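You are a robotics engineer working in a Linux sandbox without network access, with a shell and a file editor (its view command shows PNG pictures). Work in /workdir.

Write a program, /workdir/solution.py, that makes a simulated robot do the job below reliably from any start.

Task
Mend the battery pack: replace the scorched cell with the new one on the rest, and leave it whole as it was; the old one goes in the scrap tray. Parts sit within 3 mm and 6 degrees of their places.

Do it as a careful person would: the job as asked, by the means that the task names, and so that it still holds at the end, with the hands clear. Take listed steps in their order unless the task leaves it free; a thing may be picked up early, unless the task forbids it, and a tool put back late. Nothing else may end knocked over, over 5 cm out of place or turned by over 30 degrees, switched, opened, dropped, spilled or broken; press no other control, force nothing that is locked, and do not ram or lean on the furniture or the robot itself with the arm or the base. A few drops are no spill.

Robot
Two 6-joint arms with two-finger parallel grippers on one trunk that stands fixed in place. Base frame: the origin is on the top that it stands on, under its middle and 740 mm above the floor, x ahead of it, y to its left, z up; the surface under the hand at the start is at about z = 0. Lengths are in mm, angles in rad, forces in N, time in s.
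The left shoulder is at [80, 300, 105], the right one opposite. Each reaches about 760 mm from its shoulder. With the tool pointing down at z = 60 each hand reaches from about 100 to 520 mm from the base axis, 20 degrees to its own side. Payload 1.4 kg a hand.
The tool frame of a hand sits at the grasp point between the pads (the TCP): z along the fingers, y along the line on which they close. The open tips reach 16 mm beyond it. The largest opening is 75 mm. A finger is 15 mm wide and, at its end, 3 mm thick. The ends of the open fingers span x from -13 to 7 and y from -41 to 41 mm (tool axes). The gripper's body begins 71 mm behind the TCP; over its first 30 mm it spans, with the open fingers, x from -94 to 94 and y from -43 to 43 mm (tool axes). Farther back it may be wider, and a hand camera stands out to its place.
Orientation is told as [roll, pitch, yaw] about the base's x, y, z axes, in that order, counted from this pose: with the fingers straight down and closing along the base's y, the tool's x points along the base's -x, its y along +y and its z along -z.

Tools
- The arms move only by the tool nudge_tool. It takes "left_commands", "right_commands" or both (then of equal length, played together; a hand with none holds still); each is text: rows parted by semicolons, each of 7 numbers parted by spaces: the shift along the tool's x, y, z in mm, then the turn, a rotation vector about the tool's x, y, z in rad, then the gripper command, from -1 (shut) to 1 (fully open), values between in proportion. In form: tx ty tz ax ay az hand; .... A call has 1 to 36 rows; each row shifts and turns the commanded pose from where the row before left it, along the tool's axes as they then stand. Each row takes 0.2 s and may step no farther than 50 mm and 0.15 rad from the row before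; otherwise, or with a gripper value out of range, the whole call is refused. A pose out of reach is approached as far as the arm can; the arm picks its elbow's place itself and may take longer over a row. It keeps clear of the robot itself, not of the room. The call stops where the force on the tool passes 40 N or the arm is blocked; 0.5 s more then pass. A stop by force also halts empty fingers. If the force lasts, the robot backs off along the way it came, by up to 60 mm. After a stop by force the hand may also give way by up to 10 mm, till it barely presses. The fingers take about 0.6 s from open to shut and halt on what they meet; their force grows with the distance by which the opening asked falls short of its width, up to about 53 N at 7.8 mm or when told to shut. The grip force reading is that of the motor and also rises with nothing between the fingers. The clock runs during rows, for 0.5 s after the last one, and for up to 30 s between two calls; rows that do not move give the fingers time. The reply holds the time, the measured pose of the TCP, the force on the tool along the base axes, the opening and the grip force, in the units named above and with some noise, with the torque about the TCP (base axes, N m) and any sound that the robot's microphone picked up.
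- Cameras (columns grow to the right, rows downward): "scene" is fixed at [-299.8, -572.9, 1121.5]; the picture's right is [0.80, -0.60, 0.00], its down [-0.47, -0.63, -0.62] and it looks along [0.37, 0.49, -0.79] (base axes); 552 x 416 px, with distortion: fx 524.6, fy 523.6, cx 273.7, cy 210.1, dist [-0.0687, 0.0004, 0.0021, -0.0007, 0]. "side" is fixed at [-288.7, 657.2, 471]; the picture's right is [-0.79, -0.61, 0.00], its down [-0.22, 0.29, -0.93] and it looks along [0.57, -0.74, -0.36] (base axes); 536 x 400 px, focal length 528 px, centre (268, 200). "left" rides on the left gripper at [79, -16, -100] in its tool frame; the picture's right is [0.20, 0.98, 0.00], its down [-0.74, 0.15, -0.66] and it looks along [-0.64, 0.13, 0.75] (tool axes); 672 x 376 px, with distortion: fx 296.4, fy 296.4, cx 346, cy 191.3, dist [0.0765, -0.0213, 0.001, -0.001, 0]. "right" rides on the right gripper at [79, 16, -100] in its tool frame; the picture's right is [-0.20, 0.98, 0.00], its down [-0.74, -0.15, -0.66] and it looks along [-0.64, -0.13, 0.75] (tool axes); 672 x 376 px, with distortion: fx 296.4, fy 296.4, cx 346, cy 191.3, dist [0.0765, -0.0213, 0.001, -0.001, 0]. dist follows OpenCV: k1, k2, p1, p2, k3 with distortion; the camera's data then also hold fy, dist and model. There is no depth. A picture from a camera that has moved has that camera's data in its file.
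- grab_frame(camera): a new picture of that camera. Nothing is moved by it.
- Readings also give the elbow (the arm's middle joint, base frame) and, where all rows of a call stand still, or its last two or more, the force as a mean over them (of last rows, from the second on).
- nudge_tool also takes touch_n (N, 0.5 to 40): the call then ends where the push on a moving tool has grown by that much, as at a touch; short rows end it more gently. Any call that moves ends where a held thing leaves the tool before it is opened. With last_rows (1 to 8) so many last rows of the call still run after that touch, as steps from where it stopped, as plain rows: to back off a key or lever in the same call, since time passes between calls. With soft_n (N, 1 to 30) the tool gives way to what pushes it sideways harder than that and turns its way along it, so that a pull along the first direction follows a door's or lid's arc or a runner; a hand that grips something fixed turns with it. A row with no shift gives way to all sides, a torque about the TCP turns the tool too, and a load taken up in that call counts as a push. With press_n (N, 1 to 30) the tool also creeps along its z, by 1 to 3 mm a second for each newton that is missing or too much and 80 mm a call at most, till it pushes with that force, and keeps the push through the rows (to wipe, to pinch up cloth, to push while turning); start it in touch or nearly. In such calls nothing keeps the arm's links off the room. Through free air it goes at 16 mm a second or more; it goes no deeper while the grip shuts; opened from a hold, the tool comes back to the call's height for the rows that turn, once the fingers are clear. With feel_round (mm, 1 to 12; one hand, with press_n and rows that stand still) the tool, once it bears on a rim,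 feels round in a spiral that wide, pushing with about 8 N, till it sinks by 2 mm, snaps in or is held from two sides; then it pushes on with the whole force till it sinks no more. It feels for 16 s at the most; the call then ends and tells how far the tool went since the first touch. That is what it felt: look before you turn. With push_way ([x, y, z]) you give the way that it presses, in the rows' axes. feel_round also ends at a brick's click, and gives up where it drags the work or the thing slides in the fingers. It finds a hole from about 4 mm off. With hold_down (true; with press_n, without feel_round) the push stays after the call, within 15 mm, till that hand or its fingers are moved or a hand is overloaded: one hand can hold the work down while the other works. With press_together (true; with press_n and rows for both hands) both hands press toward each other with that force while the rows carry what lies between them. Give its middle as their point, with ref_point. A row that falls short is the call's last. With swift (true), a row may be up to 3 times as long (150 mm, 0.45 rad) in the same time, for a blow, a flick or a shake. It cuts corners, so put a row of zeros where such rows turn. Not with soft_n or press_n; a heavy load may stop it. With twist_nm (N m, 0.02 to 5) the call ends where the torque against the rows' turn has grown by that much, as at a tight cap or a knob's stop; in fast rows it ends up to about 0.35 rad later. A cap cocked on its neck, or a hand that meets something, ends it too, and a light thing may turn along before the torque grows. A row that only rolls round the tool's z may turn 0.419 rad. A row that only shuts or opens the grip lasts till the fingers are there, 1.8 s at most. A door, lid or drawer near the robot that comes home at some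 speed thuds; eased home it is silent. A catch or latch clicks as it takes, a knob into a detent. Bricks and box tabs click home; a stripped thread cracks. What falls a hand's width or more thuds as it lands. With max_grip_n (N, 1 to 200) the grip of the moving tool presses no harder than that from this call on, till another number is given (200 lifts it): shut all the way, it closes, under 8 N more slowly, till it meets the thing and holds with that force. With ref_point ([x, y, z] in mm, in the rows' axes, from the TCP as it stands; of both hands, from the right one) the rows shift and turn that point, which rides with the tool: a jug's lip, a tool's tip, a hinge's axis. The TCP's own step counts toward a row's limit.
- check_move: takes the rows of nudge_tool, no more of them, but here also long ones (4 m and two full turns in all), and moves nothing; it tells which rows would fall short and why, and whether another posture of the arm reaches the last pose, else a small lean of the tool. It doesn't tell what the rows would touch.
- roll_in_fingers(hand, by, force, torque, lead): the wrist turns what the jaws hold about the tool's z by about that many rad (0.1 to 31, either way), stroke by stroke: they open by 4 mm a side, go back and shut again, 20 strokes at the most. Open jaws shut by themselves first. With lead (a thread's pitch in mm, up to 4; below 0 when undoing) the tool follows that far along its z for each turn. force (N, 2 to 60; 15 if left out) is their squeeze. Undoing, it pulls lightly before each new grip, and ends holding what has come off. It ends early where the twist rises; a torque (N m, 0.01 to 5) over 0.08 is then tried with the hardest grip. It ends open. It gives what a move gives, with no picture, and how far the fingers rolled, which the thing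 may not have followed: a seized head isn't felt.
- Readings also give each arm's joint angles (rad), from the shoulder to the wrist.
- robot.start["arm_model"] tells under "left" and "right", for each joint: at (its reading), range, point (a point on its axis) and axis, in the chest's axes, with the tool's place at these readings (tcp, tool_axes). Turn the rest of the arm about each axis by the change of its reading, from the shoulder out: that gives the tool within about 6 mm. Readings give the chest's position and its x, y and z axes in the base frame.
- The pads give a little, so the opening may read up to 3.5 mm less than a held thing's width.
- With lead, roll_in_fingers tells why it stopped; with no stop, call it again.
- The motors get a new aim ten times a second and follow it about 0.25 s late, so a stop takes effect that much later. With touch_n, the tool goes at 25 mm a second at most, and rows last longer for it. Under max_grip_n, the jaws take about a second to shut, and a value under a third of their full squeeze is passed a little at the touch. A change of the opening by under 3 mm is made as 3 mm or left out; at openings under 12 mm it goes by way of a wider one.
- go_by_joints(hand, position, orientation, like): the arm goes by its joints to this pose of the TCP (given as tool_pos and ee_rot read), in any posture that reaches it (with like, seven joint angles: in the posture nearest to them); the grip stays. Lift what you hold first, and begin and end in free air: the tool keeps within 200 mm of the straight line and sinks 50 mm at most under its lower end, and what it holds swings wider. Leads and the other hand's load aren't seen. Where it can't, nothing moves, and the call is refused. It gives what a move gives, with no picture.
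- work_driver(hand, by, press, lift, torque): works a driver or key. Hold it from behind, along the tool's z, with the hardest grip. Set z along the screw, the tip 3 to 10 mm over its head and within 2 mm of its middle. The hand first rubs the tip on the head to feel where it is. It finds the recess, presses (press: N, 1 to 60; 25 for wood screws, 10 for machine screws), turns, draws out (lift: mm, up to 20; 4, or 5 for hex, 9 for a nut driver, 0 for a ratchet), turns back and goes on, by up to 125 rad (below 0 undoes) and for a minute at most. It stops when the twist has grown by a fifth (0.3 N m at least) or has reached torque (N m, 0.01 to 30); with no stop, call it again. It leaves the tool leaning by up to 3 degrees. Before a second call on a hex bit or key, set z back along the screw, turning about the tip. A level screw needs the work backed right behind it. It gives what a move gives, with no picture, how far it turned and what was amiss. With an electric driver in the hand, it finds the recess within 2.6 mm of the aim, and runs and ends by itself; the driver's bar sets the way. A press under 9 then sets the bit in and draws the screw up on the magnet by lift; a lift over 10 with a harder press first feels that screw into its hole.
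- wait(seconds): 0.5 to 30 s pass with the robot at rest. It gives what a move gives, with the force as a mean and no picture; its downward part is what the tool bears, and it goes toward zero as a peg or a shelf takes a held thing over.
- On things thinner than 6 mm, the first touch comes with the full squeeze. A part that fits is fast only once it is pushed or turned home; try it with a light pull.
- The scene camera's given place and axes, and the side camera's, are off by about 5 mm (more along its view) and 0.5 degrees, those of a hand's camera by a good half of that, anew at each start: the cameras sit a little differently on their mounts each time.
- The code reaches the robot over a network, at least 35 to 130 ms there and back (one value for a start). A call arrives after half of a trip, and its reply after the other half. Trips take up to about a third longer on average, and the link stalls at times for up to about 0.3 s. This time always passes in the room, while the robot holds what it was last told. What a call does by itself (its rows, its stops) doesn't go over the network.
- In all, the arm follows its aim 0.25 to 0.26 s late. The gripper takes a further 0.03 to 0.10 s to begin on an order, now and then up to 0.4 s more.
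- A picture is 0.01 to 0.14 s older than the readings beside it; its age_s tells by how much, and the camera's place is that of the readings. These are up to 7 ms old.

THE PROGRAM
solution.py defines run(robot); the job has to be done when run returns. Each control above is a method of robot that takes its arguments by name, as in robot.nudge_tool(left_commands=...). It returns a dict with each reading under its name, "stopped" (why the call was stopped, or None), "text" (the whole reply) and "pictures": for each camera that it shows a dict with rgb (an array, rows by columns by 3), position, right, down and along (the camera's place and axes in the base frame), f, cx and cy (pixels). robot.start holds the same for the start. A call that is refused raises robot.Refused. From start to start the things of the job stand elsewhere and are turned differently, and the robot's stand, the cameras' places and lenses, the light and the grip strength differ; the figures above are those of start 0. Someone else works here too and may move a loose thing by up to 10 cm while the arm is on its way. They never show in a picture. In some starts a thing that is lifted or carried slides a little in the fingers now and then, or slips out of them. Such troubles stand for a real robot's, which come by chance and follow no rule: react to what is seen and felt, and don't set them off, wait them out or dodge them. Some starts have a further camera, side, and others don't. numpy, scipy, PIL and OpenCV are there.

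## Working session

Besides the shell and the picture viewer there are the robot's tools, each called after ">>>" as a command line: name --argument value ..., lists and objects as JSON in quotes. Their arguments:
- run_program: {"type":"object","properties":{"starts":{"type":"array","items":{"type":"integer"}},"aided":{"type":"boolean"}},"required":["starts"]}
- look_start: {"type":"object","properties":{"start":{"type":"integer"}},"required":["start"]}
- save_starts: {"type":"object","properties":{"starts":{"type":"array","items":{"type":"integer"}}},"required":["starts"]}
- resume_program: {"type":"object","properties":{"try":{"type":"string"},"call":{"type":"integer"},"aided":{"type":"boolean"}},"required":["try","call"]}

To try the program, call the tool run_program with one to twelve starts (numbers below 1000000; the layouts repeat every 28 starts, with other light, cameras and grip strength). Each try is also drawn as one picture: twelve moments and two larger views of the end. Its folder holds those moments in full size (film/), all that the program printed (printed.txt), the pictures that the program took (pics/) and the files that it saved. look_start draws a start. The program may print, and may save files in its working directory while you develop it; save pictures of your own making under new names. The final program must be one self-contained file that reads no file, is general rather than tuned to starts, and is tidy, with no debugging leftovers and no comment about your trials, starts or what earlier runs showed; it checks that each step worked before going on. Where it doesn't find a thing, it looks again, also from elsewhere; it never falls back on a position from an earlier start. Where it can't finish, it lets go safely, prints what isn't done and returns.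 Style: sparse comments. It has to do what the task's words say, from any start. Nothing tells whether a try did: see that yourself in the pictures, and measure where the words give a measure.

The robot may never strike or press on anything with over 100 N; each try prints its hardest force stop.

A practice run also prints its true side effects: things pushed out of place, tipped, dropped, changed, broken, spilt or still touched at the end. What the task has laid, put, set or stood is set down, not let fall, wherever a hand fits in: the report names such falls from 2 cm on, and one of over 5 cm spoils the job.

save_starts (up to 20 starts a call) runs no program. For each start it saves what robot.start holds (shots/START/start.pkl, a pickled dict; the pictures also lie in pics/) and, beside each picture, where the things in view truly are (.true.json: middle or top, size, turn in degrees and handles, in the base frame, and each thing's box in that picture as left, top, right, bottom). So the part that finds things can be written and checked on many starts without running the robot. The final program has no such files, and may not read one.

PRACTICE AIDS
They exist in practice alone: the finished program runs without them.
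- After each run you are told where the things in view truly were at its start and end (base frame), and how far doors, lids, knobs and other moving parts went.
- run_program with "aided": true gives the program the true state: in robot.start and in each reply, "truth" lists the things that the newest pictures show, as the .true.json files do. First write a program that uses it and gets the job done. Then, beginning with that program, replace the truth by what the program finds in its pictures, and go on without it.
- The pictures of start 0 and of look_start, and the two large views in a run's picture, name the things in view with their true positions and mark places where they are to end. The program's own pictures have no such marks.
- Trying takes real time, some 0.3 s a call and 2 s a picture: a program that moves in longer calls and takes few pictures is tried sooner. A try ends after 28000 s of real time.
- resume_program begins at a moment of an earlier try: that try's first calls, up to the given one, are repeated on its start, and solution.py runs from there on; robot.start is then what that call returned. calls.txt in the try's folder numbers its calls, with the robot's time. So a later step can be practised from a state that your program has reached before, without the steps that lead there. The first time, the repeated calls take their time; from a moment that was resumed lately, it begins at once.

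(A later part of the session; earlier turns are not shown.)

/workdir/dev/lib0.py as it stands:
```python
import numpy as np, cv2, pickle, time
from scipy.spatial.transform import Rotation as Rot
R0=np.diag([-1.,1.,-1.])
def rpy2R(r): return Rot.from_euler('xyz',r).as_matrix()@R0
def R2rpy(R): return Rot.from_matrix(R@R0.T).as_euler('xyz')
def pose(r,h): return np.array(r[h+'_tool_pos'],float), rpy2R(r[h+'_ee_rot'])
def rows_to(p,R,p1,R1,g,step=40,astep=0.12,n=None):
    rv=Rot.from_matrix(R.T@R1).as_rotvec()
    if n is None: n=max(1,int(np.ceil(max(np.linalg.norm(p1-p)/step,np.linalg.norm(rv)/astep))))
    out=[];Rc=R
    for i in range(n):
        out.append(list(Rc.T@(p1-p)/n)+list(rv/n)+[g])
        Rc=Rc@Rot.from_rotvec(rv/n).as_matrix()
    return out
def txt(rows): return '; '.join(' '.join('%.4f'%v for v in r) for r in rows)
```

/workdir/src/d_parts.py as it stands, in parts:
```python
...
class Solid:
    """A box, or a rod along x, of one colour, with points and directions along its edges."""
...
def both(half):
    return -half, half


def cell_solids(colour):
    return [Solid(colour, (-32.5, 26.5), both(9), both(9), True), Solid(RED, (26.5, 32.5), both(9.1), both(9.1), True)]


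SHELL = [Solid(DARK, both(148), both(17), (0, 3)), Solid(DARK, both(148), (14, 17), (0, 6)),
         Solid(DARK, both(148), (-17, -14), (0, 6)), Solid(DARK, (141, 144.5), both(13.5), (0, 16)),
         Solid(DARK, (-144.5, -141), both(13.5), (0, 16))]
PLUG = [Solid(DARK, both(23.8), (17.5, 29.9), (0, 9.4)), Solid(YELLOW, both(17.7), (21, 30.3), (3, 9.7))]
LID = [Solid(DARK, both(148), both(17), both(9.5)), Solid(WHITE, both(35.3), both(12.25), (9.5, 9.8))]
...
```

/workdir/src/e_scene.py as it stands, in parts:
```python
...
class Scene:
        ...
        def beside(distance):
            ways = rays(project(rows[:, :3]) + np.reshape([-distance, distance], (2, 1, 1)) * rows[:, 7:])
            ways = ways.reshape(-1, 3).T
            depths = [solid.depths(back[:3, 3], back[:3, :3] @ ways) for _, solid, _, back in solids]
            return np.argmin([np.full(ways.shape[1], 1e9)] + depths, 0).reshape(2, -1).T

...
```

```bash
cd /workdir; cat src/e_scene.py
```

```text
# ---------------------------------------------------------------- keeping track of things

import os; KK=float(os.environ.get('KK',2))
ON_TABLE = np.array([60, 60, 0.2, 1e-3, 1e-3, 0.5])
SEATED = np.array([0.2, 0.2, 0.2, 2e-3, 1e-3, 1e-3])
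IN_HAND = np.array([3, 1, 3, 0.03, 0.06, 0.03])
FINGER_EDGES = np.array([[(7, 2.45, 11), (7.1, 6.15, -11.3)], [(7.05, 5.8, -11.3), (6.8, 20.2, -45)],
                         [(-35.3, 0, -25), (-13.9, 0, 5)]])
GAINS = np.diag([0, 0.9, 1.5, 1.2, 1.5, 1.5, 1.5, 0]) - 0.5
GAINS[:, TABLE], GAINS[TABLE], GAINS[:, HIDDEN] = -1, 0, 0
GAINS[DARK, WHITE], GAINS[RED, BROWN] = 0, 0.6
CELL_SIZE, MAP_CORNER = 5, np.array([-150, -750])
MAP = np.moveaxis(np.mgrid[:220, :300, :1], 0, -1)[:, :, 0] * CELL_SIZE + [*MAP_CORNER, 0]


def on_map(layer, points):
    index = np.clip(np.round((points[..., :2] - MAP_CORNER) / CELL_SIZE).astype(int), 0, np.array(layer.shape) - 1)
    return layer[index[..., 0], index[..., 1]]


def distance_to(region):
    return ndimage.distance_transform_edt(~region) * CELL_SIZE if region.any() else np.full(region.shape, 1e3)


def paint(canvas, points, colour):
    """Fills the outline of points, given in the camera's axes, in a picture of half the size."""
    if (points[:, 2] > 10).any():
        cv2.fillConvexPoly(canvas, cv2.convexHull(np.int32(project(points) * 4)), int(colour), shift=3)


class Scene:
    """One Kalman filter over the poses of all parts and the calibrations of both arms."""

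    def __init__(self, arms):
        self.arms = arms
        rolls = [turn(X, a * np.pi / 2) for a in (0, 1, -1, 2)]
        self.shell = Part('pack', SHELL, (YELLOW, WHITE, TEAL))
        self.plug = Part('connector', PLUG)
        self.lid = Part('lid', LID, (WHITE, DARK), rolls)
        self.clips = [Part('clip', CLIP, (YELLOW,), rolls[:2] + rolls[3:] + [turn(Y, np.pi / 2)]) for _ in range(2)]
        self.cells = [Part('cell', cell_solids(TEAL)) for _ in range(3)]
        self.old = Part('scorched cell', cell_solids(BROWN), (BROWN,), play=(1, 1, 20, 60, 60, 1))
        self.new = Part('new cell', cell_solids(TEAL), (TEAL,), play=(1, 1, 20, 60, 60, 1))
        self.tray = Part('scrap tray', TRAY, (RED,), blur=3)
        self.parts = [self.shell, self.plug, self.tray, *self.cells, self.old, self.new, self.lid, *self.clips]
        size = 0
        for thing in arms + self.parts:
            thing.slot = slice(size, size + (30 if thing in arms else 6))
            size = thing.slot.stop
        self.zero = np.zeros(size)
        self.P = np.diag(np.r_[CALIBRATION_SPREAD, CALIBRATION_SPREAD, self.zero[60:]] ** 2)
        self.postures = {arm: arm.q for arm in arms}
        for part, seat in zip([self.lid] + self.clips, [LID_SEAT] + CLIP_SEATS):
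            part.parent, part.local = self.shell, seat
            self.P[part.slot, part.slot] = np.diag((SEATED * (1 if part is self.lid else 3)) ** 2)
        self.bare, self.ever_bare, self.bulky = (np.zeros(MAP.shape[:2], bool) for _ in range(3))

    def pose(self, thing, x=None):
        x = self.zero if x is None else x
        if isinstance(thing, Part):
            return self.pose(thing.parent, x) @ thing.local @ twist(x[thing.slot])
        return np.eye(4) if thing is None else thing.pose(change=x[thing.slot])

    def camera(self, view, x=None):
        arm, change = view.arm, (self.zero if x is None else x)[view.arm.slot]
        return arm.pose(view.q, view.gap, change) @ arm.mount @ twist((arm.calibration + change)[MOUNT])

    def known(self):
        return [part for part in self.parts if part.local is not None
                and not (isinstance(part.parent, Part) and part.parent.local is None)]

    def family(self, root):
        return [root] + [part for part in self.parts if part.parent is root]

    def loosened(self, part, spread, axes):
        """The covariance with the part's pose less sure by `spread`, given in those axes."""
        turned = np.kron(np.eye(2), self.pose(part)[:3, :3].T @ axes[:3, :3]) * spread
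        P = self.P.copy()
        P[part.slot, part.slot] += turned @ turned.T
        return P

    def put(self, part, parent, local, spread):
        """Starts the part afresh at a pose in its parent, with a spread in the parent's axes."""
        part.parent, part.local, part.seen = parent, local, None
        self.P[part.slot] = self.P[:, part.slot] = 0
        self.P = self.loosened(part, spread, self.pose(parent))

    def hand_over(self, part, parent, spread):
        self.put(part, parent, inverse(self.pose(parent)) @ self.pose(part), spread)

    def commit(self, x, P):
        for arm in self.arms:
            arm.calibration = arm.calibration + x[arm.slot]
        for part in self.known():
            part.local = part.local @ twist(x[part.slot])
        self.P = (P + P.T) / 2

    def age(self, arm, q):
        """Lets the posture-bound joint errors fade with the way that the arm has gone."""
        kept = 0.97 * np.exp(-norm(q - self.postures[arm]) / 0.6)
        self.postures[arm] = q
        rows = np.arange(len(self.zero))[arm.slot][DRIFT]
        arm.calibration[DRIFT] *= kept
        self.P[rows] *= kept
        self.P[:, rows] *= kept
        self.P[rows, rows] += (1 - kept ** 2) * CALIBRATION_SPREAD[DRIFT] ** 2

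    def edges(self, view, parts, x):
        """Points on the parts' edges that should show as a change of colour: owner, place, normal, colours."""
        to_camera = inverse(self.camera(view, x))
        solids = [(part, solid, T, inverse(T)) for part in self.known() for T in [to_camera @ self.pose(part, x)]
                  for solid in part.solids]
        colours = np.array([TABLE] + [solid.colour for _, solid, _, _ in solids])
        rows = []
        for i, (part, solid, T, back) in enumerate(solids):
            if part in parts:
                points, ways = solid.edges(back[:3, 3])
                rows.append(np.c_[apply(T, points), ways @ T[:3, :3].T, np.full(len(points), i + 1)])
        rows = np.vstack(rows)
        rows = rows[(rows[:, 2] > 15) & (view.colour_at(project(rows[:, :3])) != HIDDEN)
                    & (apply(inverse(to_camera), rows[:, :3])[:, 2] > 4)]
        normals = (project(rows[:, :3] + 0.1 * rows[:, 3:6]) - project(rows[:, :3]))[:, ::-1] * [1, -1]
        rows = np.c_[rows, normals / (norm(normals)[:, None] + 1e-12)]

        def beside(distance):
            ways = rays(project(rows[:, :3]) + np.reshape([-distance, distance], (2, 1, 1)) * rows[:, 7:])
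            ways = ways.reshape(-1, 3).T
            depths = [solid.depths(back[:3, 3], back[:3, :3] @ ways) for _, solid, _, back in solids]
            return np.argmin([np.full(ways.shape[1], 1e9)] + depths, 0).reshape(2, -1).T

        met = beside(0.15)
        keep = (met == rows[:, 6:7]).any(1) & (colours[met[:, 0]] != colours[met[:, 1]])
        rows, sides = rows[keep], colours[met[keep]]
        keep = (colours[beside(2.0)] == sides).all(1)
        owners = np.array([solids[int(i) - 1][0] for i in rows[keep, 6]], object)
        return owners, rows[keep, :3], rows[keep, 7:], sides[keep]

    def sensitivity(self, view, owners, points, normals, x):
        """How each edge point moves along its normal, in pixels, with the filter's state."""
        camera = self.camera(view, x)
        slope = np.c_[normals, -np.sum(normals * points[:, :2], 1) / points[:, 2]] * FOCUS / points[:, 2:]
        places = np.c_[apply(camera, points), np.ones(len(points))]
        levers = ((slope @ camera[:3, :3].T)[:, :, None] * places[:, None]).reshape(-1, 12)

        def motions(pose, slot):
            back = inverse(pose(x))
            return np.array([(pose(x + step) @ back - np.eye(4))[:3].ravel() / 1e-6
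                             for step in np.eye(len(x))[slot] * 1e-6]).T

        J = np.zeros((len(points), len(x)))
        J[:, view.arm.slot] = -levers @ motions(lambda y: self.camera(view, y), view.arm.slot)
        for thing in self.arms + self.parts:
            rows = np.array([thing in (owner, getattr(owner, 'parent', None)) for owner in owners])
            if rows.any():
                J[rows, thing.slot] += levers[rows] @ motions(lambda y: self.pose(thing, y), thing.slot)
        return J

    def fit(self, view, edges, P, x=None, widest=14.0):
        """Fits the state to the picture's edges. Gives state, information and each part's share of found edges."""
        x = self.zero if x is None else x
        for remaining in range(5, -1, -1):
            owners, points, normals, sides = edges(x)
            if len(owners) < 10:
                return x, 0 * P, {}
            J = self.sensitivity(view, owners, points, normals, x)
            blur = np.array([getattr(owner, 'blur', 1.0) for owner in owners])
            spread = np.minimum(1.3 * np.sqrt(abs(np.sum(J @ P * J, 1))), widest)
            places, scores = view.crossings(project(points), normals, sides, int(2.5 * (spread + blur).max()))
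            step = self.zero
            for narrowing in np.geomspace(1, 0.25, 7):
                scale = np.maximum(spread * narrowing, 0.7 * blur)
                shares = scores * np.exp(-0.5 * ((places - (J @ step)[:, None]) / scale[:, None]) ** 2)
                shares /= (shares.sum(1, keepdims=True) + 0.1) * (2 * scale[:, None]) ** 2
                H = J.T @ (J * shares.sum(1)[:, None])
                step = np.linalg.solve(np.eye(len(x)) + P @ H, P @ (J.T @ np.sum(shares * places, 1) + H @ x)) - x
            x, moved = x + step, J @ step
            if remaining == 0 or (spread.max() < 2.8 and abs(moved / blur).max() < 1.5):
                break
            widest = max(2.5, min(spread.max(), widest) / 2.5)
        found = ((abs(places - moved[:, None]) < 1.3 * blur[:, None]) & (scores > 0.2)).any(1)
        quality = {}
        for owner in {None, *owners}:
            rows = (owners == owner) | (owner is None)
            if rows.sum() >= 10:
                expected, met = (normals[r].T @ normals[r] + 1.5 * np.eye(2) for r in (rows, rows & found))
                quality[owner] = np.linalg.eigvals(np.linalg.solve(expected, met)).real.min()
        return x, H, quality

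    def accept(self, view, fitted, P):
        x, H, quality = fitted
        P = np.linalg.solve(np.eye(len(x)) + P @ H, P)
        # The linear model is off in proportion to the angles that are still unknown.
        self.commit(x, P + np.diag(P.diagonal()) * KK * P.diagonal()[view.arm.slot][OFFSETS].max())
        for part in self.parts:
            if quality.get(part, 0) > 0.45:
                part.seen = view
                if part.parent is self.shell:
                    self.shell.seen = view

    def finger_edges(self, view, x):
        to_camera = inverse(self.camera(view, x)) @ view.arm.pose(view.q, view.gap, x[view.arm.slot])
        lines = FINGER_EDGES[:3 if view.width > 20 else 2] + [0, view.width / 2, 0]
        lines = apply(to_camera, np.vstack([lines, lines[:, ::-1] * [1, -1, 1]]))
        points = np.linspace(lines[:, 0], lines[:, 1], 12)[1:-1].reshape(-1, 3)
        normals = np.tile(np.diff(project(lines), axis=1)[:, 0, ::-1] * [1, -1], (10, 1))
        normals /= norm(normals)[:, None]
        behind = view.colour_at(project(points) + 14 * normals)
        keep = (behind == TABLE) | (behind == WHITE)
        return np.full(keep.sum(), view.arm), points[keep], normals[keep], np.c_[0 * behind + DARK, behind][keep]

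    def prepare(self, view):
        """Checks the camera's mount against the empty fingers, then blanks out both arms."""
        arm, other = view.arm, self.arms[view.arm is self.arms[0]]
        if not any(part.parent is arm for part in self.parts):
            fitted = self.fit(view, lambda x: self.finger_edges(view, x), self.P)
            if fitted[2].get(None, 0) > 0.6:
                self.accept(view, fitted, self.P)
        balls = spheres(other.side, other.q + other.bias(), other.width)
        balls[:, :3] = apply(inverse(self.camera(view)) @ twist(other.calibration[BASE]), balls[:, :3])
        tips = [inverse(arm.mount @ twist(change))[:3, 3] for change in (arm.calibration[MOUNT], np.zeros(6))]
        view.hide(balls, project(tips[0]) - project(tips[1]))

    def guesses(self, view, root):
        """Poses on the table at which the thing covers a blob of its colours well, the best first."""
        camera = self.camera(view)
        to_camera, colours = inverse(camera), view.colours[::2, ::2].copy()
        colours[(colours == TABLE) & ndimage.binary_dilation((colours != TABLE) & (colours != HIDDEN))] = HIDDEN
        shapes = [(part, solid.colour, solid.hull if part is root else apply(part.local, solid.hull))
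                  for part in self.family(root) for solid in part.solids]
        for part in set(self.known()) - set(self.family(root)):
            for solid in part.solids:
                if solid.colour in root.marks:
                    paint(colours, apply(to_camera @ self.pose(part), solid.hull), HIDDEN)
        radius = norm(root.hull).max()

        def score(T, share=False):
            canvas = np.zeros_like(colours)
            for _, colour, hull in shapes:
                paint(canvas, apply(to_camera @ T, hull), colour)
            gains = GAINS[canvas[canvas > 0], colours[canvas > 0]]
            return gains.sum() / (len(gains) + 10 if share else 1)

        def climb(best, T):
            for size in (16, 16, 8, 8, 4, 2):
                for step in (shift(size), shift(y=size), turn(Z, 0.7 * size / radius)):
                    for move in (step, inverse(step)):
                        upright = shift(*T[:3, 3]) @ turn(Z, heading(T))
                        moved = upright @ move @ inverse(upright) @ T
                        best, T = max((best, T), (score(moved), moved), key=lambda option: option[0])
            return best, T

        blobs = []
        for colour in root.marks:
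            _, _, stats, centres = cv2.connectedComponentsWithStats(np.uint8(colours == colour))
            for area, centre in zip(stats[1:, 4], centres[1:]):
                way = camera[:3, :3] @ rays(2 * centre)
                area *= (2 * (camera[2, 3] - 15) / way[2] / FOCUS) ** 2
                if way[2] < -0.25 and 120 < area < 6 * radius ** 2:
                    blobs.append((area * GAINS[colour, colour], colour, way))
        turns = np.arange(-np.pi, np.pi, min(0.4, 12 / radius))
        if root.local is not None and radius > 50:
            turns = heading(root.local) + turns[abs(turns) < np.pi / 2]
        found = []
        for rest, (_, colour, way) in itertools.product(root.rests, sorted(blobs, key=lambda b: -b[0])[:5]):
            options = []
            for part in {part for part, shade, _ in shapes if shade == colour}:
                anchor = np.vstack([hull for p, shade, hull in shapes if p is part and shade == colour]).mean(0)
                for angle in turns:
                    T = turn(Z, angle) @ root.resting(rest)
                    point = apply(T, anchor)
                    T = shift(*(camera[:3, 3] + way * (point[2] - camera[2, 3]) / way[2] - point)) @ T
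                    options.append((score(T), T))
            found += [climb(*option) for option in sorted(options, key=lambda option: -option[0])[:2]]
        found = [(score(T, True), T) for _, T in sorted(found, key=lambda option: -option[0])[:4]]
        return [option for option in found if option[0] > 0.15]

    def track(self, view, root, insist):
        """Follows a thing and what sits in it; if it has moved and is wanted, finds it anew."""
        def edges(x):
            return self.edges(view, self.family(root), x)

        def attempt(P, x=None):
            fitted = self.fit(view, edges, P, x)
            if fitted[2].get(None, 0) > 0.55:
                self.accept(view, fitted, P)
                return True

        def starts():
            if before is not None:
                yield before
            if root.parent is None:
                root.local = before
                yield from (T for _, T in self.guesses(view, root))

        before, sure = root.local, self.P.copy()
        if before is not None and attempt(sure) or not insist:
            return
        for start in starts():
            self.put(root, root.parent, start, IN_HAND * 2 if root.parent else ON_TABLE * root.play)
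            x, H, quality = fitted = self.fit(view, edges, self.P, widest=9)
            if quality.get(None, 0) > 0.62:
                if before is not None:
                    change = x.copy()
                    change[root.slot] = offset(before, start @ twist(x[root.slot]))
                    x = np.linalg.solve(np.eye(len(x)) + sure @ H, sure @ H @ change)
                    root.local = before
                    if change @ H @ (change - x) < 50 and attempt(sure, x):
                        return
                root.local = start
                return self.accept(view, fitted, self.P)
        root.local, self.P = before, sure

    def observe(self, view, wanted=()):
        self.age(view.arm, view.q)
        self.prepare(view)
        for part in sorted(self.parts, key=lambda part: part.parent is not view.arm):
            if not isinstance(part.parent, Part) and (part in wanted or part.local is not None):
                self.track(view, part, part in wanted or part.parent is view.arm)

    def chart(self, view):
        """Notes where the view shows bare table, and where something large."""
        camera = self.camera(view)
        points = apply(inverse(camera), MAP)
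        steepness = camera[2, 3] / norm(points)
        colours = np.where((points[..., 2] > 30) & (steepness > 0.3), view.colour_at(project(points)), HIDDEN)
        patches, _ = ndimage.label(ndimage.binary_opening(colours == TABLE, np.ones((3, 3))))
        bare = (patches > 0) & (np.bincount(patches.ravel())[patches] > 300)
        taken = ndimage.binary_opening(~bare & (colours != HIDDEN), np.ones((2, 2)))
        self.bare = self.bare & ~(taken & (steepness > 0.65)) | bare
        self.ever_bare |= bare
        pale = taken & (colours != RED) & (colours != BROWN)
        self.bulky |= (distance_to(distance_to(~pale) > 45) < 65) & pale
```

```bash
cd /workdir; cat dev/off.py dev/h2.py dev/h7.py dev/data.py dev/truth.py; cat dev/e15.py
```

```text
import sys,glob,pickle,os,time
sys.path.insert(0,'/workdir/dev')
for f in sorted(glob.glob('/workdir/src/[a-e]_*.py')): exec(compile(open(f).read(),f,'exec'))
from mont import mont
from truth import truth,start
np.set_printoptions(precision=2,suppress=True,linewidth=200)
SHOW=np.array([[0,110,0],[40,40,40],[255,220,0],[255,255,255],[0,255,255],[255,0,0],[150,90,30],[90,90,200]],np.uint8)
class Fake:
    class Refused(Exception): pass
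    def __init__(s,st): s.start=st
def gam(im): return (255*np.clip(im/255.,0,1)**0.7).astype(np.uint8)
def load(run): return pickle.load(open(glob.glob('/workdir/runs/%s*'%run)[0]+'/log.pkl','rb'))
exec(open('/workdir/dev/off.py').read())
def setup(st):
    R=Fake(st); arms=[Arm(R,'left',1),Arm(R,'right',-1)]
    for a in arms: a.gain=np.ones(3)
    return Scene(arms)
def overlay(S,v,parts,sc=2,x=None,E=None):
    im=cv2.resize(gam(v.rgb),None,fx=sc,fy=sc,interpolation=cv2.INTER_CUBIC)
    im[cv2.resize(v.colours,None,fx=sc,fy=sc,interpolation=cv2.INTER_NEAREST)==HIDDEN]//=2
    o,p,n,sd=E or S.edges(v,parts,S.zero if x is None else x)
    if len(o):
        pl,s=v.crossings(project(p),n,sd,4); ok=((abs(pl)<1.3)&(s>.2)).any(1)
        for u,k in zip(project(p),ok): cv2.circle(im,tuple(np.round(((u+.5)*sc-.5)*8).astype(int)),7,(0,0,255) if k else (255,0,255),-1,cv2.LINE_AA,3)
    return im
if __name__=='__main__':
    L=load('004'); S=setup(L[0]['r'] if 'pictures' in L[0].get('r',{}) else start(1))
    S.put(S.shell,None,shift(217,-20)@turn(Z,np.radians(-35)),[5,5,.2,1e-3,1e-3,.02]); S.put(S.lid,S.shell,LID_SEAT,SEATED)
    for c,T in zip(S.clips,CLIP_SEATS): S.put(c,S.shell,T,SEATED*3)
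    S.put(S.plug,S.shell,np.eye(4),SEATED*3)
    ims=[]
    for i,e in enumerate(L[1:]):
        a=S.arms[e['h']=='right']; a.refresh(e['r'])
        if 'pic' not in e: continue
        t=time.time(); v=View(e['pic'],a); v.hide([],0); S.age(a,v.q)
        fam=S.family(S.shell); f=S.fit(v,lambda x:S.edges(v,fam,x),S.P)
        d=offset(S.camera(v),S.camera(v,f[0]))
        print(i,e['h'][0],'%.2fs'%(time.time()-t),d[:3],d[3:]*57,' '.join('%s %.2f'%(k.name[:4] if k else 'all',q) for k,q in f[2].items()))
        if f[2].get(None,0)>.5: S.accept(v,f,S.P)
        if i in (3,9,14,33): ims.append(overlay(S,v,fam,1.4))
    for p in fam: print(p.name,offset(np.eye(4),p.local)*[1,1,1,57,57,57])
    mont(ims,'v/a.png',2,1)
exec(open('/workdir/dev/h2.py').read().split("if __name__")[0]); exec(open('/workdir/dev/geo.py').read())
def calibrated():
    if os.path.exists('/tmp/cal1.pkl'): c,P,T=pickle.load(open('/tmp/cal1.pkl','rb')); S=setup(start(1))
    else:
        L=load('004'); S=setup(start(1))
        for e in L[1:]:
            for a in S.arms: a.refresh(e['r'])
            if 'pic' in e: S.observe(View(e['pic'],S.arms[e['h']=='right']),[S.shell])
        c,P,T=[a.calibration for a in S.arms],S.P,S.shell.local; pickle.dump((c,P,T),open('/tmp/cal1.pkl','wb'))
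        for a in S.arms: print(a.calibration[OFFSETS]*57,a.calibration[BASE]*[1,1,1,57,57,57],a.calibration[MOUNT]*[1,1,1,57,57,57],a.calibration[SLACK]*1e3)
    for a,k in zip(S.arms,c): a.calibration=k.copy()
    S.P=P.copy(); S.shell.local=T if np.cos(heading(T))>0 else T@turn(Z,np.pi)
    return S
def opened(S,bay):
    for p in [S.lid]+S.clips: p.parent=p.local=None
    S.put(S.plug,S.shell,np.eye(4),SEATED*.01)
    for p,i in zip(S.cells+[bay],(0,1,3,2)):
        if p: S.put(p,S.shell,BAYS[i],[.7,.1,.1,1e-3,1e-3,1e-3])
def shot(S,e):
    for a in S.arms: a.refresh(e['r'])
    return View(e['pic'],S.arms[e['cam']=='right'])
if __name__=='__main__':
    from data import pics
    store=[];ims=[];V=[]
    for run,idx,bay in (('011',range(7),'old'),('012',range(9),'old'),('013',range(6),'old'),('014',range(4,9),None),('016',range(3),None),('017',range(1,3),'new')):
        S=calibrated(); opened(S,bay and getattr(S,bay)); S.P=S.loosened(S.shell,np.array([1,1,0,0,0,.01]),np.eye(4)); P=pics(run)
        for i in idx:
            e=P[i]
            if e['cam'] not in('left','right'): continue
            v=shot(S,e); S.observe(v,[S.shell]); fam=S.family(S.shell); f=S.fit(v,lambda x:S.edges(v,fam,x),S.P)
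            print(run,i,e['cam'][0],S.shell.seen is v,S.shell.local[:2,3],'%.1f'%np.degrees(heading(S.shell.local)),' '.join('%s %.2f'%(k.name[:4] if k else 'all',q) for k,q in f[2].items()))
            if S.shell.seen is v: collect(S,v,fam,store); V.append((run,i,v.rgb,v.colours,inverse(S.camera(v))@S.pose(S.shell)))
            if (run,i) in eval(sys.argv[1]): ims.append(overlay(S,v,fam,1.4))
        print([round(p.local[0,3],1) for p in fam[1:]])
    pickle.dump(V,open('/tmp/V.pkl','wb')); solve(store); mont(ims,'v/a.png',2,1)
import glob,pickle
def pics(run):
    log=pickle.load(open(glob.glob('/workdir/runs/%s*'%run)[0]+'/log.pkl','rb'))
    return [e for e in log if isinstance(e,dict) and 'pic' in e]
import json,glob,pickle
def truth(s):
    d={}
    for f in sorted(glob.glob(f'/workdir/shots/{s}/pics/*.true.json')):
        for t in json.load(open(f))['things']:
            if 'centre' in t and not any(abs(t['centre'][0]-u['centre'][0])+abs(t['centre'][1]-u['centre'][1])<3 for u in d.get(t['name'],[])): d.setdefault(t['name'],[]).append(t)
    return d
def start(s): return pickle.load(open(f'/workdir/shots/{s}/start.pkl','rb'))
import pickle
SURVEY=[(-.65,-.15,1.95),(-.65,.25,1.0),(-.65,0,-1.0),(-.65,0.1,-1.9)]
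def run(robot):
    np.set_printoptions(precision=2,suppress=True,linewidth=200)
    arms=[Arm(robot,'left',1),Arm(robot,'right',-1)]; LOG=[]
    def pic(a,tag,g=None):
        g=g or robot.grab_frame(camera=a.name)
        LOG.append(dict(pic=g['pictures'][a.name],cam=a.name,tag=tag,r={k:v for k,v in g.items() if k!='pictures'},q=[b.q for b in arms],gap=[b.gap for b in arms],w=[b.width for b in arms]))
    def top(a,a1,a5,a6): return np.array([a1*a.side,-.25,-.27,1.48,a5*a.side,a6*a.side])
    try:
        for a in arms:
            pic(a,'start',robot.start)
        for a in arms:
            q0=a.q; a.reset_aim(); a.opening=0; print('reset',(a.q-q0)*1e3,'q',a.q*1e3)
            T=a.pose(); 
            up=[a.joints(raised(T,z)) for z in (0,)]
            q0=a.q
            for t in (.3,.6,1):
                g=q0+(top(a,-.25,0,0)-q0)*t; a.follow([g]); print(a.name,(g-a.q)*1e3,'aim-q',(a.aim-a.q)*1e3)
        for a in arms:
            for v in SURVEY:
                a.follow([top(a,*v)],40); pic(a,'survey')
            a.follow([top(a,-.25,0,0)],40)
        a=arms[0]
        if abs(robot.start['left_tool_pos'][0]-400)<10 and abs(robot.start['right_tool_pos'][0]-400)<10 and robot.start['left_tool_pos'][2]>1190:
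            rng=np.random.default_rng(0)
            for i in range(6):
                G=shift(*([300,120,80]+rng.uniform(-40,40,3)*[1,1,.3]))@turn(Z,rng.uniform(-1.5,.5))@DOWN
                a.follow([a.joints(G)]); P=[(148,0,0),(-148,0,0)]; out=[]
                for k in range(12):
                    out.append(norm((apply(G,P)-apply(a.pose(),P))*[1,1,.4]).max())
                    if a.settle(G,.6,P,1): break
                out.append(norm((apply(G,P)-apply(a.pose(),P))*[1,1,.4]).max())
                q=a.q;a.dip(15); print('settle',np.array(out),'dip',(a.q-q)*1e3)
            print(a.lead*1e3)
    finally: pickle.dump(LOG,open('log.pkl','wb'))
```

```bash
cd /workdir; cat dev/e12.py; echo ------; cat dev/e11.py | head -80; ls runs; cat truth.txt | head -40
```

```text
def run(robot):
    L,R=Arm(robot,'left'),Arm(robot,'right')
    resume('019_start1',(L,R),164.3)
    P=flat(217.5,-20.7,np.radians(-33))
    try:
        for x in (104.5,107,102):
            R.goto(lean(P,x-1,40,0,0),.6,n=3,step=5)
            R.goto(lean(P,x-1,33,0,0),n=0,step=3);print(inv(P)@R.T()[:,3]);R.pic()
            for z in (29,26):
                R.goto(lean(P,x-1,z,0,0),n=0,step=3);print(inv(P)@R.T()[:,3])
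            a=R.ik(lean(P,x-1,26,0,0))
            for f in (4,8,12,16,20,26): 
                R.push([0,0,-f],a,2); print(inv(P)@R.T()[:,3])
                if 'heard' in R.r['text']: break
            R.pic()
            if 'heard' in R.r['text']: break
    finally: save()
------
def sync(A,T):
    p,Rr=fk(A.h,A.ik(T)); r=A.robot.go_by_joints(hand=A.h,position=list(p),orientation=list(R2rpy(Rr))); A.r=r; A.c=(p,Rr)
def run(robot):
    L,R=Arm(robot,'left'),Arm(robot,'right')
    R.g=-1;L.g=1
    resume('010_start1',(L,R),113.5)
    T0=R.T(); P=flat(217.5,-21,np.radians(-33))
    def at(x,y,yaw,z): return P@flat(x,y,np.radians(yaw),z)@inv(P)@T0
    def rel(tag):
        e=inv(P)@R.T()@inv(T0)@P; print('REL',tag,e[:3,3],np.degrees(rlog(e[:3,:3])),R.r['right_force'],R.r['right_gripper_width'])
    try:
        R.goto(at(0,0,0,18),n=0,step=5,tag='')
        R.goto(at(2,-2,0,13),.6,n=3,tag='');rel('')
        R.send([],4,'feel',press_n=4,feel_round=5);rel('');R.pic()
        R.grip(50)
        R.r=robot.nudge_tool(right_commands='0 0 -20 0 0 0 .33;0 0 -20 0 0 0 .33'); R.pic()
        sync(R,lean(P,70,70,0,0))
        R.goto(lean(P,80,18,0,0),2,n=2,step=10);R.grip(0);R.pic();R.grip(50);R.pic()
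        R.goto(lean(P,80,60,0,0),n=0);R.grip(60)
        C=flat(262,-135,np.radians(-35))
        R.goto(lean(C,0,60,0,0),n=0)
        R.goto(lean(C,0,24,0,0),1.5,n=3,step=10);R.grip(0);R.pic()
        R.goto(lean(C,0,55,0,0),n=0,step=10)
        R.goto(lean(P@flat(0,2,0),104,53,0,0),.6,n=5);R.pic()
        R.goto(lean(P@flat(0,2,0),104,46,0,0),n=0,step=3)
        a=R.a()
        for f in (3,6,10,14,18,22,26): 
            R.push([0,0,-f],a,2); print(inv(P)@R.T()[:,3])
        R.pic()
    finally: save()
003_start3
004_start1
005_start1
006_start1
007_start1
008_start1
009_start1
010_start1
011_start1
012_start1
013_start1
014_start1
015_start1
016_start1
017_start1
018_start1
019_start1
020_start1
021_start1
022_start1
022_start24
023_start1
025_start1
026_start11
026_start12
026_start14
026_start20
026_start21
026_start23
026_start7
0
    battery lid [128.0, 0.0, 15.0] [296.0, 34.0, 19.0] -81.0 0
    battery shell [135.0, 2.0, 8.0] [296.0, 47.0, 16.0] -81.0 0
    cell [338.0, 193.0, 9.0] [65.0, 18.0, 18.0] 94.0 0
    leaflet [517.0, 4.0, 133.0] [420.0, 193.0, 265.0] -93.0 0
    lid clip [112.0, 103.0, 15.0] [18.0, 41.0, 26.0] -81.0 0
    lid clip [145.0, -102.0, 15.0] [18.0, 41.0, 26.0] -81.0 0
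    rest [270.0, 260.0, 7.0] [80.0, 50.0, 14.0] -90.0 0
    scrap tray [300.0, -164.0, 14.0] [120.0, 90.0, 28.0] -54.0 0
    other: ['blue keycap', 'green keycap', 'keycap board', 'purple keycap', 'red keycap', 'switch plate', 'yellow keycap']
1
    battery lid [217.0, -20.0, 15.0] [296.0, 34.0, 19.0] -35.0 0
    battery shell [221.0, -15.0, 8.0] [296.0, 47.0, 16.0] -35.0 0
    cell [72.0, 129.0, 9.0] [65.0, 18.0, 18.0] 25.0 0
    leaflet [523.0, -34.0, 133.0] [420.0, 193.0, 265.0] -89.0 0
    lid clip [132.0, 39.0, 15.0] [18.0, 41.0, 26.0] -35.0 0
    lid clip [303.0, -79.0, 15.0] [18.0, 41.0, 26.0] -35.0 0
    rest [270.0, 260.0, 7.0] [80.0, 50.0, 14.0] -90.0 0
    scrap tray [286.0, -288.0, 14.0] [120.0, 90.0, 28.0] -125.0 0
    other: ['blue keycap', 'keycap board', 'orange keycap', 'purple keycap', 'red keycap', 'switch plate', 'thumb nut']
2
    battery lid [362.0, -137.0, 15.0] [296.0, 34.0, 19.0] -58.0 0
    battery shell [368.0, -134.0, 8.0] [296.0, 47.0, 16.0] -58.0 0
    cell [323.0, 219.0, 9.0] [65.0, 18.0, 18.0] 2.0 0
    leaflet [592.0, -139.0, 133.0] [420.0, 193.0, 265.0] -89.0 0
    lid clip [308.0, -48.0, 15.0] [18.0, 41.0, 26.0] -58.0 0
    lid clip [417.0, -226.0, 15.0] [18.0, 41.0, 26.0] -58.0 0
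    rest [320.0, 110.0, 7.0] [80.0, 50.0, 14.0] -90.0 0
    scrap tray [391.0, -379.0, 14.0] [120.0, 90.0, 28.0] -93.0 0
    other: ['blue keycap', 'keycap board', 'orange keycap', 'purple keycap', 'red keycap', 'switch plate', 'thumb nut']
3
    battery lid [250.0, -128.0, 15.0] [296.0, 34.0, 19.0] -3.0 0
    battery shell [251.0, -122.0, 8.0] [296.0, 47.0, 16.0] -3.0 0
    cell [179.0, 66.0, 9.0] [65.0, 18.0, 18.0] -69.0 0
    leaflet [483.0, 53.0, 133.0] [420.0, 193.0, 265.0] -44.0 0
    lid clip [146.0, -122.0, 15.0] [18.0, 41.0, 26.0] -3.0 0
    lid clip [354.0, -134.0, 15.0] [18.0, 41.0, 26.0] -3.0 0
    rest [78.0, 92.0, 7.0] [80.0, 50.0, 14.0] -45.0 0
    scrap tray [494.0, -271.0, 14.0] [120.0, 90.0, 28.0] -65.0 0
    other: []
```

View /workdir/start0/pics/000_scene.png

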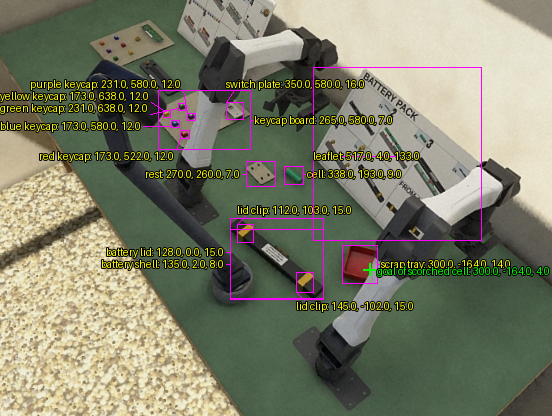

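```bash
cd /workdir; cat dev/e6.py | head -60; echo -----; cat dev/e8.py | head -70; echo ----; cat dev/lib0.py | sed -n 1,200p | grep -n "def lean" -A8; cat dev/geo.py
```

```text
def run(robot):
    L,R=Arm(robot,'left'),Arm(robot,'right')
    resume('012_start1',(L,R))
    P=flat(217.5,-21,np.radians(-32.9)); d=np.radians
    try:
        Q=flat(289,-6,d(-34))
        L.goto(tool([230,130,130],d(-110)),n=0)
        for p,yaw,pit,D in [([-120,10,25],-124,-.5,135),([-125,10,25],-100,-.5,135),([-20,10,25],-124,-.5,135)]:
            L.goto(near('left',app(Q,p),d(yaw),pit,D),n=0);L.pic()
        L.goto(tool([200,230,130],0),n=0)
        R.goto(lean(P,34.5,70,0,0),2);R.grip(30)
        R.goto(lean(P,34.5,45,0,0),1,step=10,n=4);R.pic()
        R.goto(lean(P,34.5,24,0,0),1.5,step=6,n=2)
        R.grip(0);R.pic()
        a=R.a()
        for f in (4,7,10): R.push([0,0,f],a,2)
        R.pic()
    finally: save()
-----
def run(robot):
    L,R=Arm(robot,'left'),Arm(robot,'right')
    resume('014_start1',(L,R))
    p,Rr=L.c; L.c=(pose(L.r,'left')[0]+[0,0,0],pose(L.r,'left')[1])
    P=flat(217,-20.5,np.radians(-33)); d=np.radians
    try:
        R.goto(tool([300,-200,130],0),n=0)
        r=robot.check_move(left_commands='0 0 0 0 0 0 1'); print(r['text'])
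        r=robot.nudge_tool(left_commands='0 0 5 0 0 0 1',touch_n=20); print(r['text'])
        r=robot.nudge_tool(left_commands='0 0 0 0 0 0 1;0 0 0 0 0 0 1'); print(r['text'])
        r=robot.go_by_joints(hand='left',position=[220,220,130],orientation=[0,0,0]); print(r['text'])
        L.r=r; L.c=(np.array([220,220,130.]),rpy2R([0,0,0]))
        C=flat(72,129,d(25))
        L.goto(lean(C,0,70,0,0.2),n=0);L.grip(40);L.pic()
        L.goto(lean(C,0,35,0,0.2,16),n=3,step=10)
        L.goto(lean(C,0,5,0,0.2,16),2,n=2,step=6);L.grip(0);L.pic()
        L.goto(lean(C,0,70,0,0.2),n=0,step=10);L.pic()
        L.goto(lean(P,34.5,70,0,0.2),n=0);L.pic()
        L.goto(lean(P,34.5,30,0,0.2,16),.5,n=6);L.pic()
    finally: save()
----
# mean residual per model face, from a joint fit of face offsets and per-view poses
from collections import defaultdict
def collect(S,v,parts,store):
    o,p,n,sd=S.edges(v,parts,S.zero)
    if len(o)<20: return
    pl,sc=v.crossings(project(p),n,sd,4); w=sc*np.exp(-.5*(pl/1.5)**2); k=w.argmax(1); i=np.arange(len(k)); r=pl[i,k]; ok=w[i,k]>.1
    slope=np.c_[n,-np.sum(n*p[:,:2],1)/p[:,2]]*FOCUS/p[:,2:]; C=inverse(S.camera(v)); rows=[]
    for j in range(len(o)):
        T=C@S.pose(o[j]); loc=apply(inverse(T),p[j]); g=slope[j]@T[:3,:3]; d={}
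        for si,so in enumerate(o[j].solids):
            if (loc>so.low-1e-4).all() and (loc<so.high+1e-4).all():
                if so.rod:
                    rad=loc*[0,1,1]-so.middle*[0,1,1]
                    if abs(norm(rad)-so.half[1])>1e-4: continue
                    dd={(o[j].name[-4:],si,'r',so.half[1]):g@rad/norm(rad)}
                    for val in (so.low[0],so.high[0]):
                        if abs(loc[0]-val)<1e-4: dd[(o[j].name[-4:],si,'x',val)]=g[0]
                    d=dd; 
                else:
                    dd={(o[j].name[-4:],so.colour,'xyz'[a],abs(val) if a<2 else val):g[a]*(np.sign(val) if a<2 else 1) for a in range(3) for val in (so.low[a],so.high[a]) if abs(loc[a]-val)<1e-4}
                    if len(dd)>=2: d=dd
        rows.append((r[j],ok[j],np.r_[slope[j],np.cross(p[j],slope[j])],d))
    store.append(rows)
def solve(store,fixed=(),prior=1.):
    keys=sorted({k for rows in store for r in rows for k in r[3]},key=str); ix={k:i for i,k in enumerate(keys)}; H=np.diag([1e4 if k in fixed else 1/prior**2 for k in keys]); b=np.zeros(len(keys)); cnt=np.zeros((len(keys),2)); res=[]
    for rows in store:
        A=np.zeros((len(rows),len(keys)))
        for j,r in enumerate(rows):
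            for k,g in r[3].items(): A[j,ix[k]]=g; cnt[ix[k]]+=[1,r[1]]
        ok=np.array([r[1] for r in rows]); A=A[ok]; B=np.array([r[2] for r in rows])[ok]; y=np.array([r[0] for r in rows])[ok]; res+=list(y)
        M=np.eye(len(y))-B@np.linalg.solve(B.T@B+np.diag([1]*3+[4e4]*3),B.T); H+=A.T@M@A; b+=A.T@M@y
    x=np.linalg.solve(H,b); sd=np.sqrt(np.diag(np.linalg.inv(H))); print('rms',np.std(res),'mad',np.median(np.abs(res)))
    for k,v,s,c in zip(keys,x,sd,cnt): print('  ',k[:3],'%.2f -> %.2f +-%.2f  n=%d hit=%.2f'%(k[3],k[3]+v,s,c[0],c[1]/c[0]))
```

```bash
cd /workdir; python3 - <<'E'
import re
p='src/d_parts.py'; s=open(p).read()
s=s.replace("""    return [Solid(colour, (-32.5, 26.5), both(9), both(9), True), Solid(RED, (26.5, 32.5), both(9.1), both(9.1), True)]""",
"""    return [Solid(colour, (-32.5, 26.1), both(8.9), both(8.9), True), Solid(RED, (26.1, 32.5), both(9), both(9), True)]""")
s=s.replace("""SHELL = [Solid(DARK, both(148), both(17), (0, 3)), Solid(DARK, both(148), (14, 17), (0, 6)),
         Solid(DARK, both(148), (-17, -14), (0, 6)), Solid(DARK, (141, 144.5), both(13.5), (0, 16)),
         Solid(DARK, (-144.5, -141), both(13.5), (0, 16))]
PLUG = [Solid(DARK, both(23.8), (17.5, 29.9), (0, 9.4)), Solid(YELLOW, both(17.7), (21, 30.3), (3, 9.7))]""",
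"""SHELL = [Solid(DARK, both(148), both(17), (0, 6))] + [
    Solid(DARK, (142.2 * s, 145.5 * s), both(13.5), (0, 14)) for s in (-1, 1)] + [
    Solid(HIDDEN, (x - 4, x + 4), both(9.5), (2.5, 21.5), True) for x in range(-138, 139, 69)]
PLUG = [Solid(DARK, both(24.2), (17, 29.9), (0, 8.9)), Solid(YELLOW, both(17.7), (21.5, 30.8), (3, 9.3))]""")
open(p,'w').write(s)
p='src/e_scene.py'; s=open(p).read()
s=s.replace("import os; KK=float(os.environ.get('KK',2))\n","").replace("* KK *","* 2 *")
s=s.replace("""        keep = (colours[beside(2.0)] == sides).all(1)
""","""        keep = ((colours[beside(2.0)] == sides) & (sides != HIDDEN)).all(1)
""")
open(p,'w').write(s)
E
python3 dev/h7.py "[('012',2),('013',1),('014',6),('016',1)]"
```

```text
011 0 r False [220.38 -11.72] -32.9 all 0.16 cell 0.06 conn 0.79 pack 0.03 scor 0.03 cell 0.03
011 1 r True [220.39 -12.83] -31.8 all 0.70 cell 0.95 conn 0.61 pack 0.62 scor 0.56 cell 0.79
011 2 r True [220.45 -12.96] -31.7 all 0.71 cell 0.60 conn 0.73 pack 0.68 scor 0.85
011 3 r True [220.7  -12.64] -31.6 all 0.63 cell 0.84 cell 0.66 conn 0.22 pack 0.71 scor 0.34 cell 0.92
011 4 r True [220.86 -12.63] -31.5 all 0.75 cell 0.74 cell 0.98 conn 0.38 pack 0.60 scor 0.85 cell 0.83
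011 5 r True [221.21 -12.35] -31.5 all 0.59 cell 0.86 cell 0.57 conn 0.14 pack 0.73 scor 0.58 cell 0.55
011 6 r False [221.21 -12.35] -31.5 all 0.47 cell 0.36 conn 0.51 pack 0.59 scor 0.38 cell 0.71
[np.float64(0.0), np.float64(-104.8), np.float64(-35.5), np.float64(103.3), np.float64(34.1)]
012 0 r False [220.37 -11.71] -33.0 all 0.55 scor 0.24 cell 0.67 pack 0.49
012 1 r True [220.34 -11.9 ] -32.8 all 0.58 pack 0.52 cell 0.72
012 2 r True [220.17 -11.98] -32.4 all 0.58 scor 0.22 cell 0.63 cell 0.78
012 3 r True [221.05 -12.08] -31.8 all 0.58 scor 0.49 cell 0.78 cell 0.52 conn 0.07 cell 0.62 pack 0.88
012 4 r True [220.63 -12.24] -31.7 all 0.76 scor 0.83 cell 0.87 conn 0.48 cell 0.82 pack 0.71
012 5 r True [220.52 -12.17] -31.7 all 0.86 pack 0.80 cell 0.87
012 6 l True [219.91 -12.47] -31.3 all 0.82 scor 0.75 cell 0.77 cell 0.76 conn 0.67 cell 1.00 pack 0.83
012 7 l True [219.88 -12.9 ] -31.4 all 0.88 scor 0.71 cell 0.91 cell 0.79 conn 0.83 cell 0.87 pack 0.96
012 8 l True [220.03 -12.96] -31.4 all 0.91 scor 0.78 cell 0.94 conn 0.89 cell 0.92 pack 0.95
[np.float64(0.0), np.float64(-104.8), np.float64(-35.5), np.float64(103.1), np.float64(33.7)]
013 0 l False [220.37 -11.71] -33.0 all 0.53 cell 0.81 cell 0.88 scor 0.56 pack 0.40 cell 0.78 conn 0.06
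013 1 l True [220.39 -13.71] -31.1 all 0.60 cell 0.72 cell 0.86 scor 0.26 pack 0.69 cell 0.83 conn 0.06
013 2 l False [220.39 -13.71] -31.1 all 0.35 cell 0.68 cell 0.84 scor 0.57 pack 0.19 cell 0.85 conn 0.03
013 3 r True [220.12 -13.71] -31.2 all 0.66 cell 0.08 scor 0.58 pack 0.87 cell 0.88 conn 0.51
013 4 r True [220.09 -13.73] -31.3 all 0.67 cell 0.11 scor 0.68 pack 0.74 cell 0.92 conn 0.58
013 5 r False [220.09 -13.73] -31.3 all 0.52 cell 0.10 scor 0.40 pack 0.61 cell 0.92 conn 0.18
[np.float64(0.0), np.float64(-104.5), np.float64(-35.2), np.float64(103.4), np.float64(35.0)]
014 4 r True [220.15 -13.07] -31.9 all 0.66 cell 0.75 pack 0.72 conn 0.66 cell 0.44
014 5 r False [220.15 -13.07] -31.9 
014 6 r True [219.86 -13.1 ] -31.8 all 0.77 cell 0.82 pack 0.86 conn 0.24 cell 0.89 cell 0.73
014 7 r True [220.55 -12.63] -31.8 all 0.58 cell 0.64 pack 0.74 conn 0.36 cell 0.61 cell 0.56
014 8 r True [220.56 -12.5 ] -31.8 all 0.60 pack 0.66 cell 0.40 conn 0.78
[np.float64(0.0), np.float64(-104.9), np.float64(-35.7), np.float64(103.2)]
016 0 l True [221.35 -11.11] -32.0 all 0.64 pack 0.54 cell 0.83 conn 0.55
016 1 l True [219.7   -9.32] -31.7 all 0.60 pack 0.69 cell 0.83 conn 0.48
016 2 l False [219.7   -9.32] -31.7 all 0.38 pack 0.72 cell 0.59 conn 0.09
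[np.float64(0.0), np.float64(-103.5), np.float64(-35.5), np.float64(103.5)]
017 1 l True [220.99 -11.05] -31.8 all 0.61 cell 0.37 conn 0.58 new  0.21 pack 0.73 cell 0.89
017 2 l True [219.56 -10.84] -31.9 all 0.62 cell 0.38 conn 0.47 new  0.79 pack 0.74 cell 0.77
[np.float64(0.0), np.float64(-103.5), np.float64(-35.5), np.float64(103.5), np.float64(33.7)]
rms 0.8856739673871913 mad 0.476731516332875
   ('cell', 0, 'r') 8.90 -> 8.72 +-0.01  n=2701 hit=0.90
   ('cell', 0, 'x') 26.10 -> 25.97 +-0.04  n=320 hit=0.93
   ('cell', 1, 'r') 9.00 -> 8.86 +-0.03  n=585 hit=0.92
   ('cell', 1, 'x') 26.10 -> 25.94 +-0.04  n=303 hit=0.94
   ('cell', 1, 'x') 32.50 -> 32.07 +-0.40  n=2 hit=0.50
   ('ctor', 1, 'x') 24.20 -> 24.42 +-0.06  n=346 hit=0.62
   ('ctor', 1, 'y') 17.00 -> 17.64 +-0.32  n=25 hit=0.56
   ('ctor', 1, 'y') 29.90 -> 30.23 +-0.09  n=129 hit=0.50
   ('ctor', 1, 'z') 8.90 -> 8.22 +-0.18  n=372 hit=0.60
   ('ctor', 2, 'x') 17.70 -> 17.39 +-0.04  n=326 hit=0.93
   ('ctor', 2, 'y') 21.50 -> 21.53 +-0.06  n=174 hit=0.75
   ('ctor', 2, 'y') 30.80 -> 30.85 +-0.06  n=340 hit=0.68
   ('ctor', 2, 'z') 9.30 -> 9.79 +-0.12  n=678 hit=0.79
   ('pack', 1, 'x') 142.20 -> 141.30 +-0.41  n=28 hit=0.82
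   ('pack', 1, 'x') 145.50 -> 145.58 +-0.11  n=170 hit=0.92
   ('pack', 1, 'x') 148.00 -> 147.99 +-0.10  n=142 hit=0.91
   ('pack', 1, 'y') 13.50 -> 13.61 +-0.06  n=165 hit=0.88
   ('pack', 1, 'y') 17.00 -> 17.13 +-0.04  n=933 hit=0.81
   ('pack', 1, 'z') 14.00 -> 13.61 +-0.12  n=193 hit=0.93
   ('pack', 1, 'z') 6.00 -> 5.70 +-0.11  n=1009 hit=0.82
```

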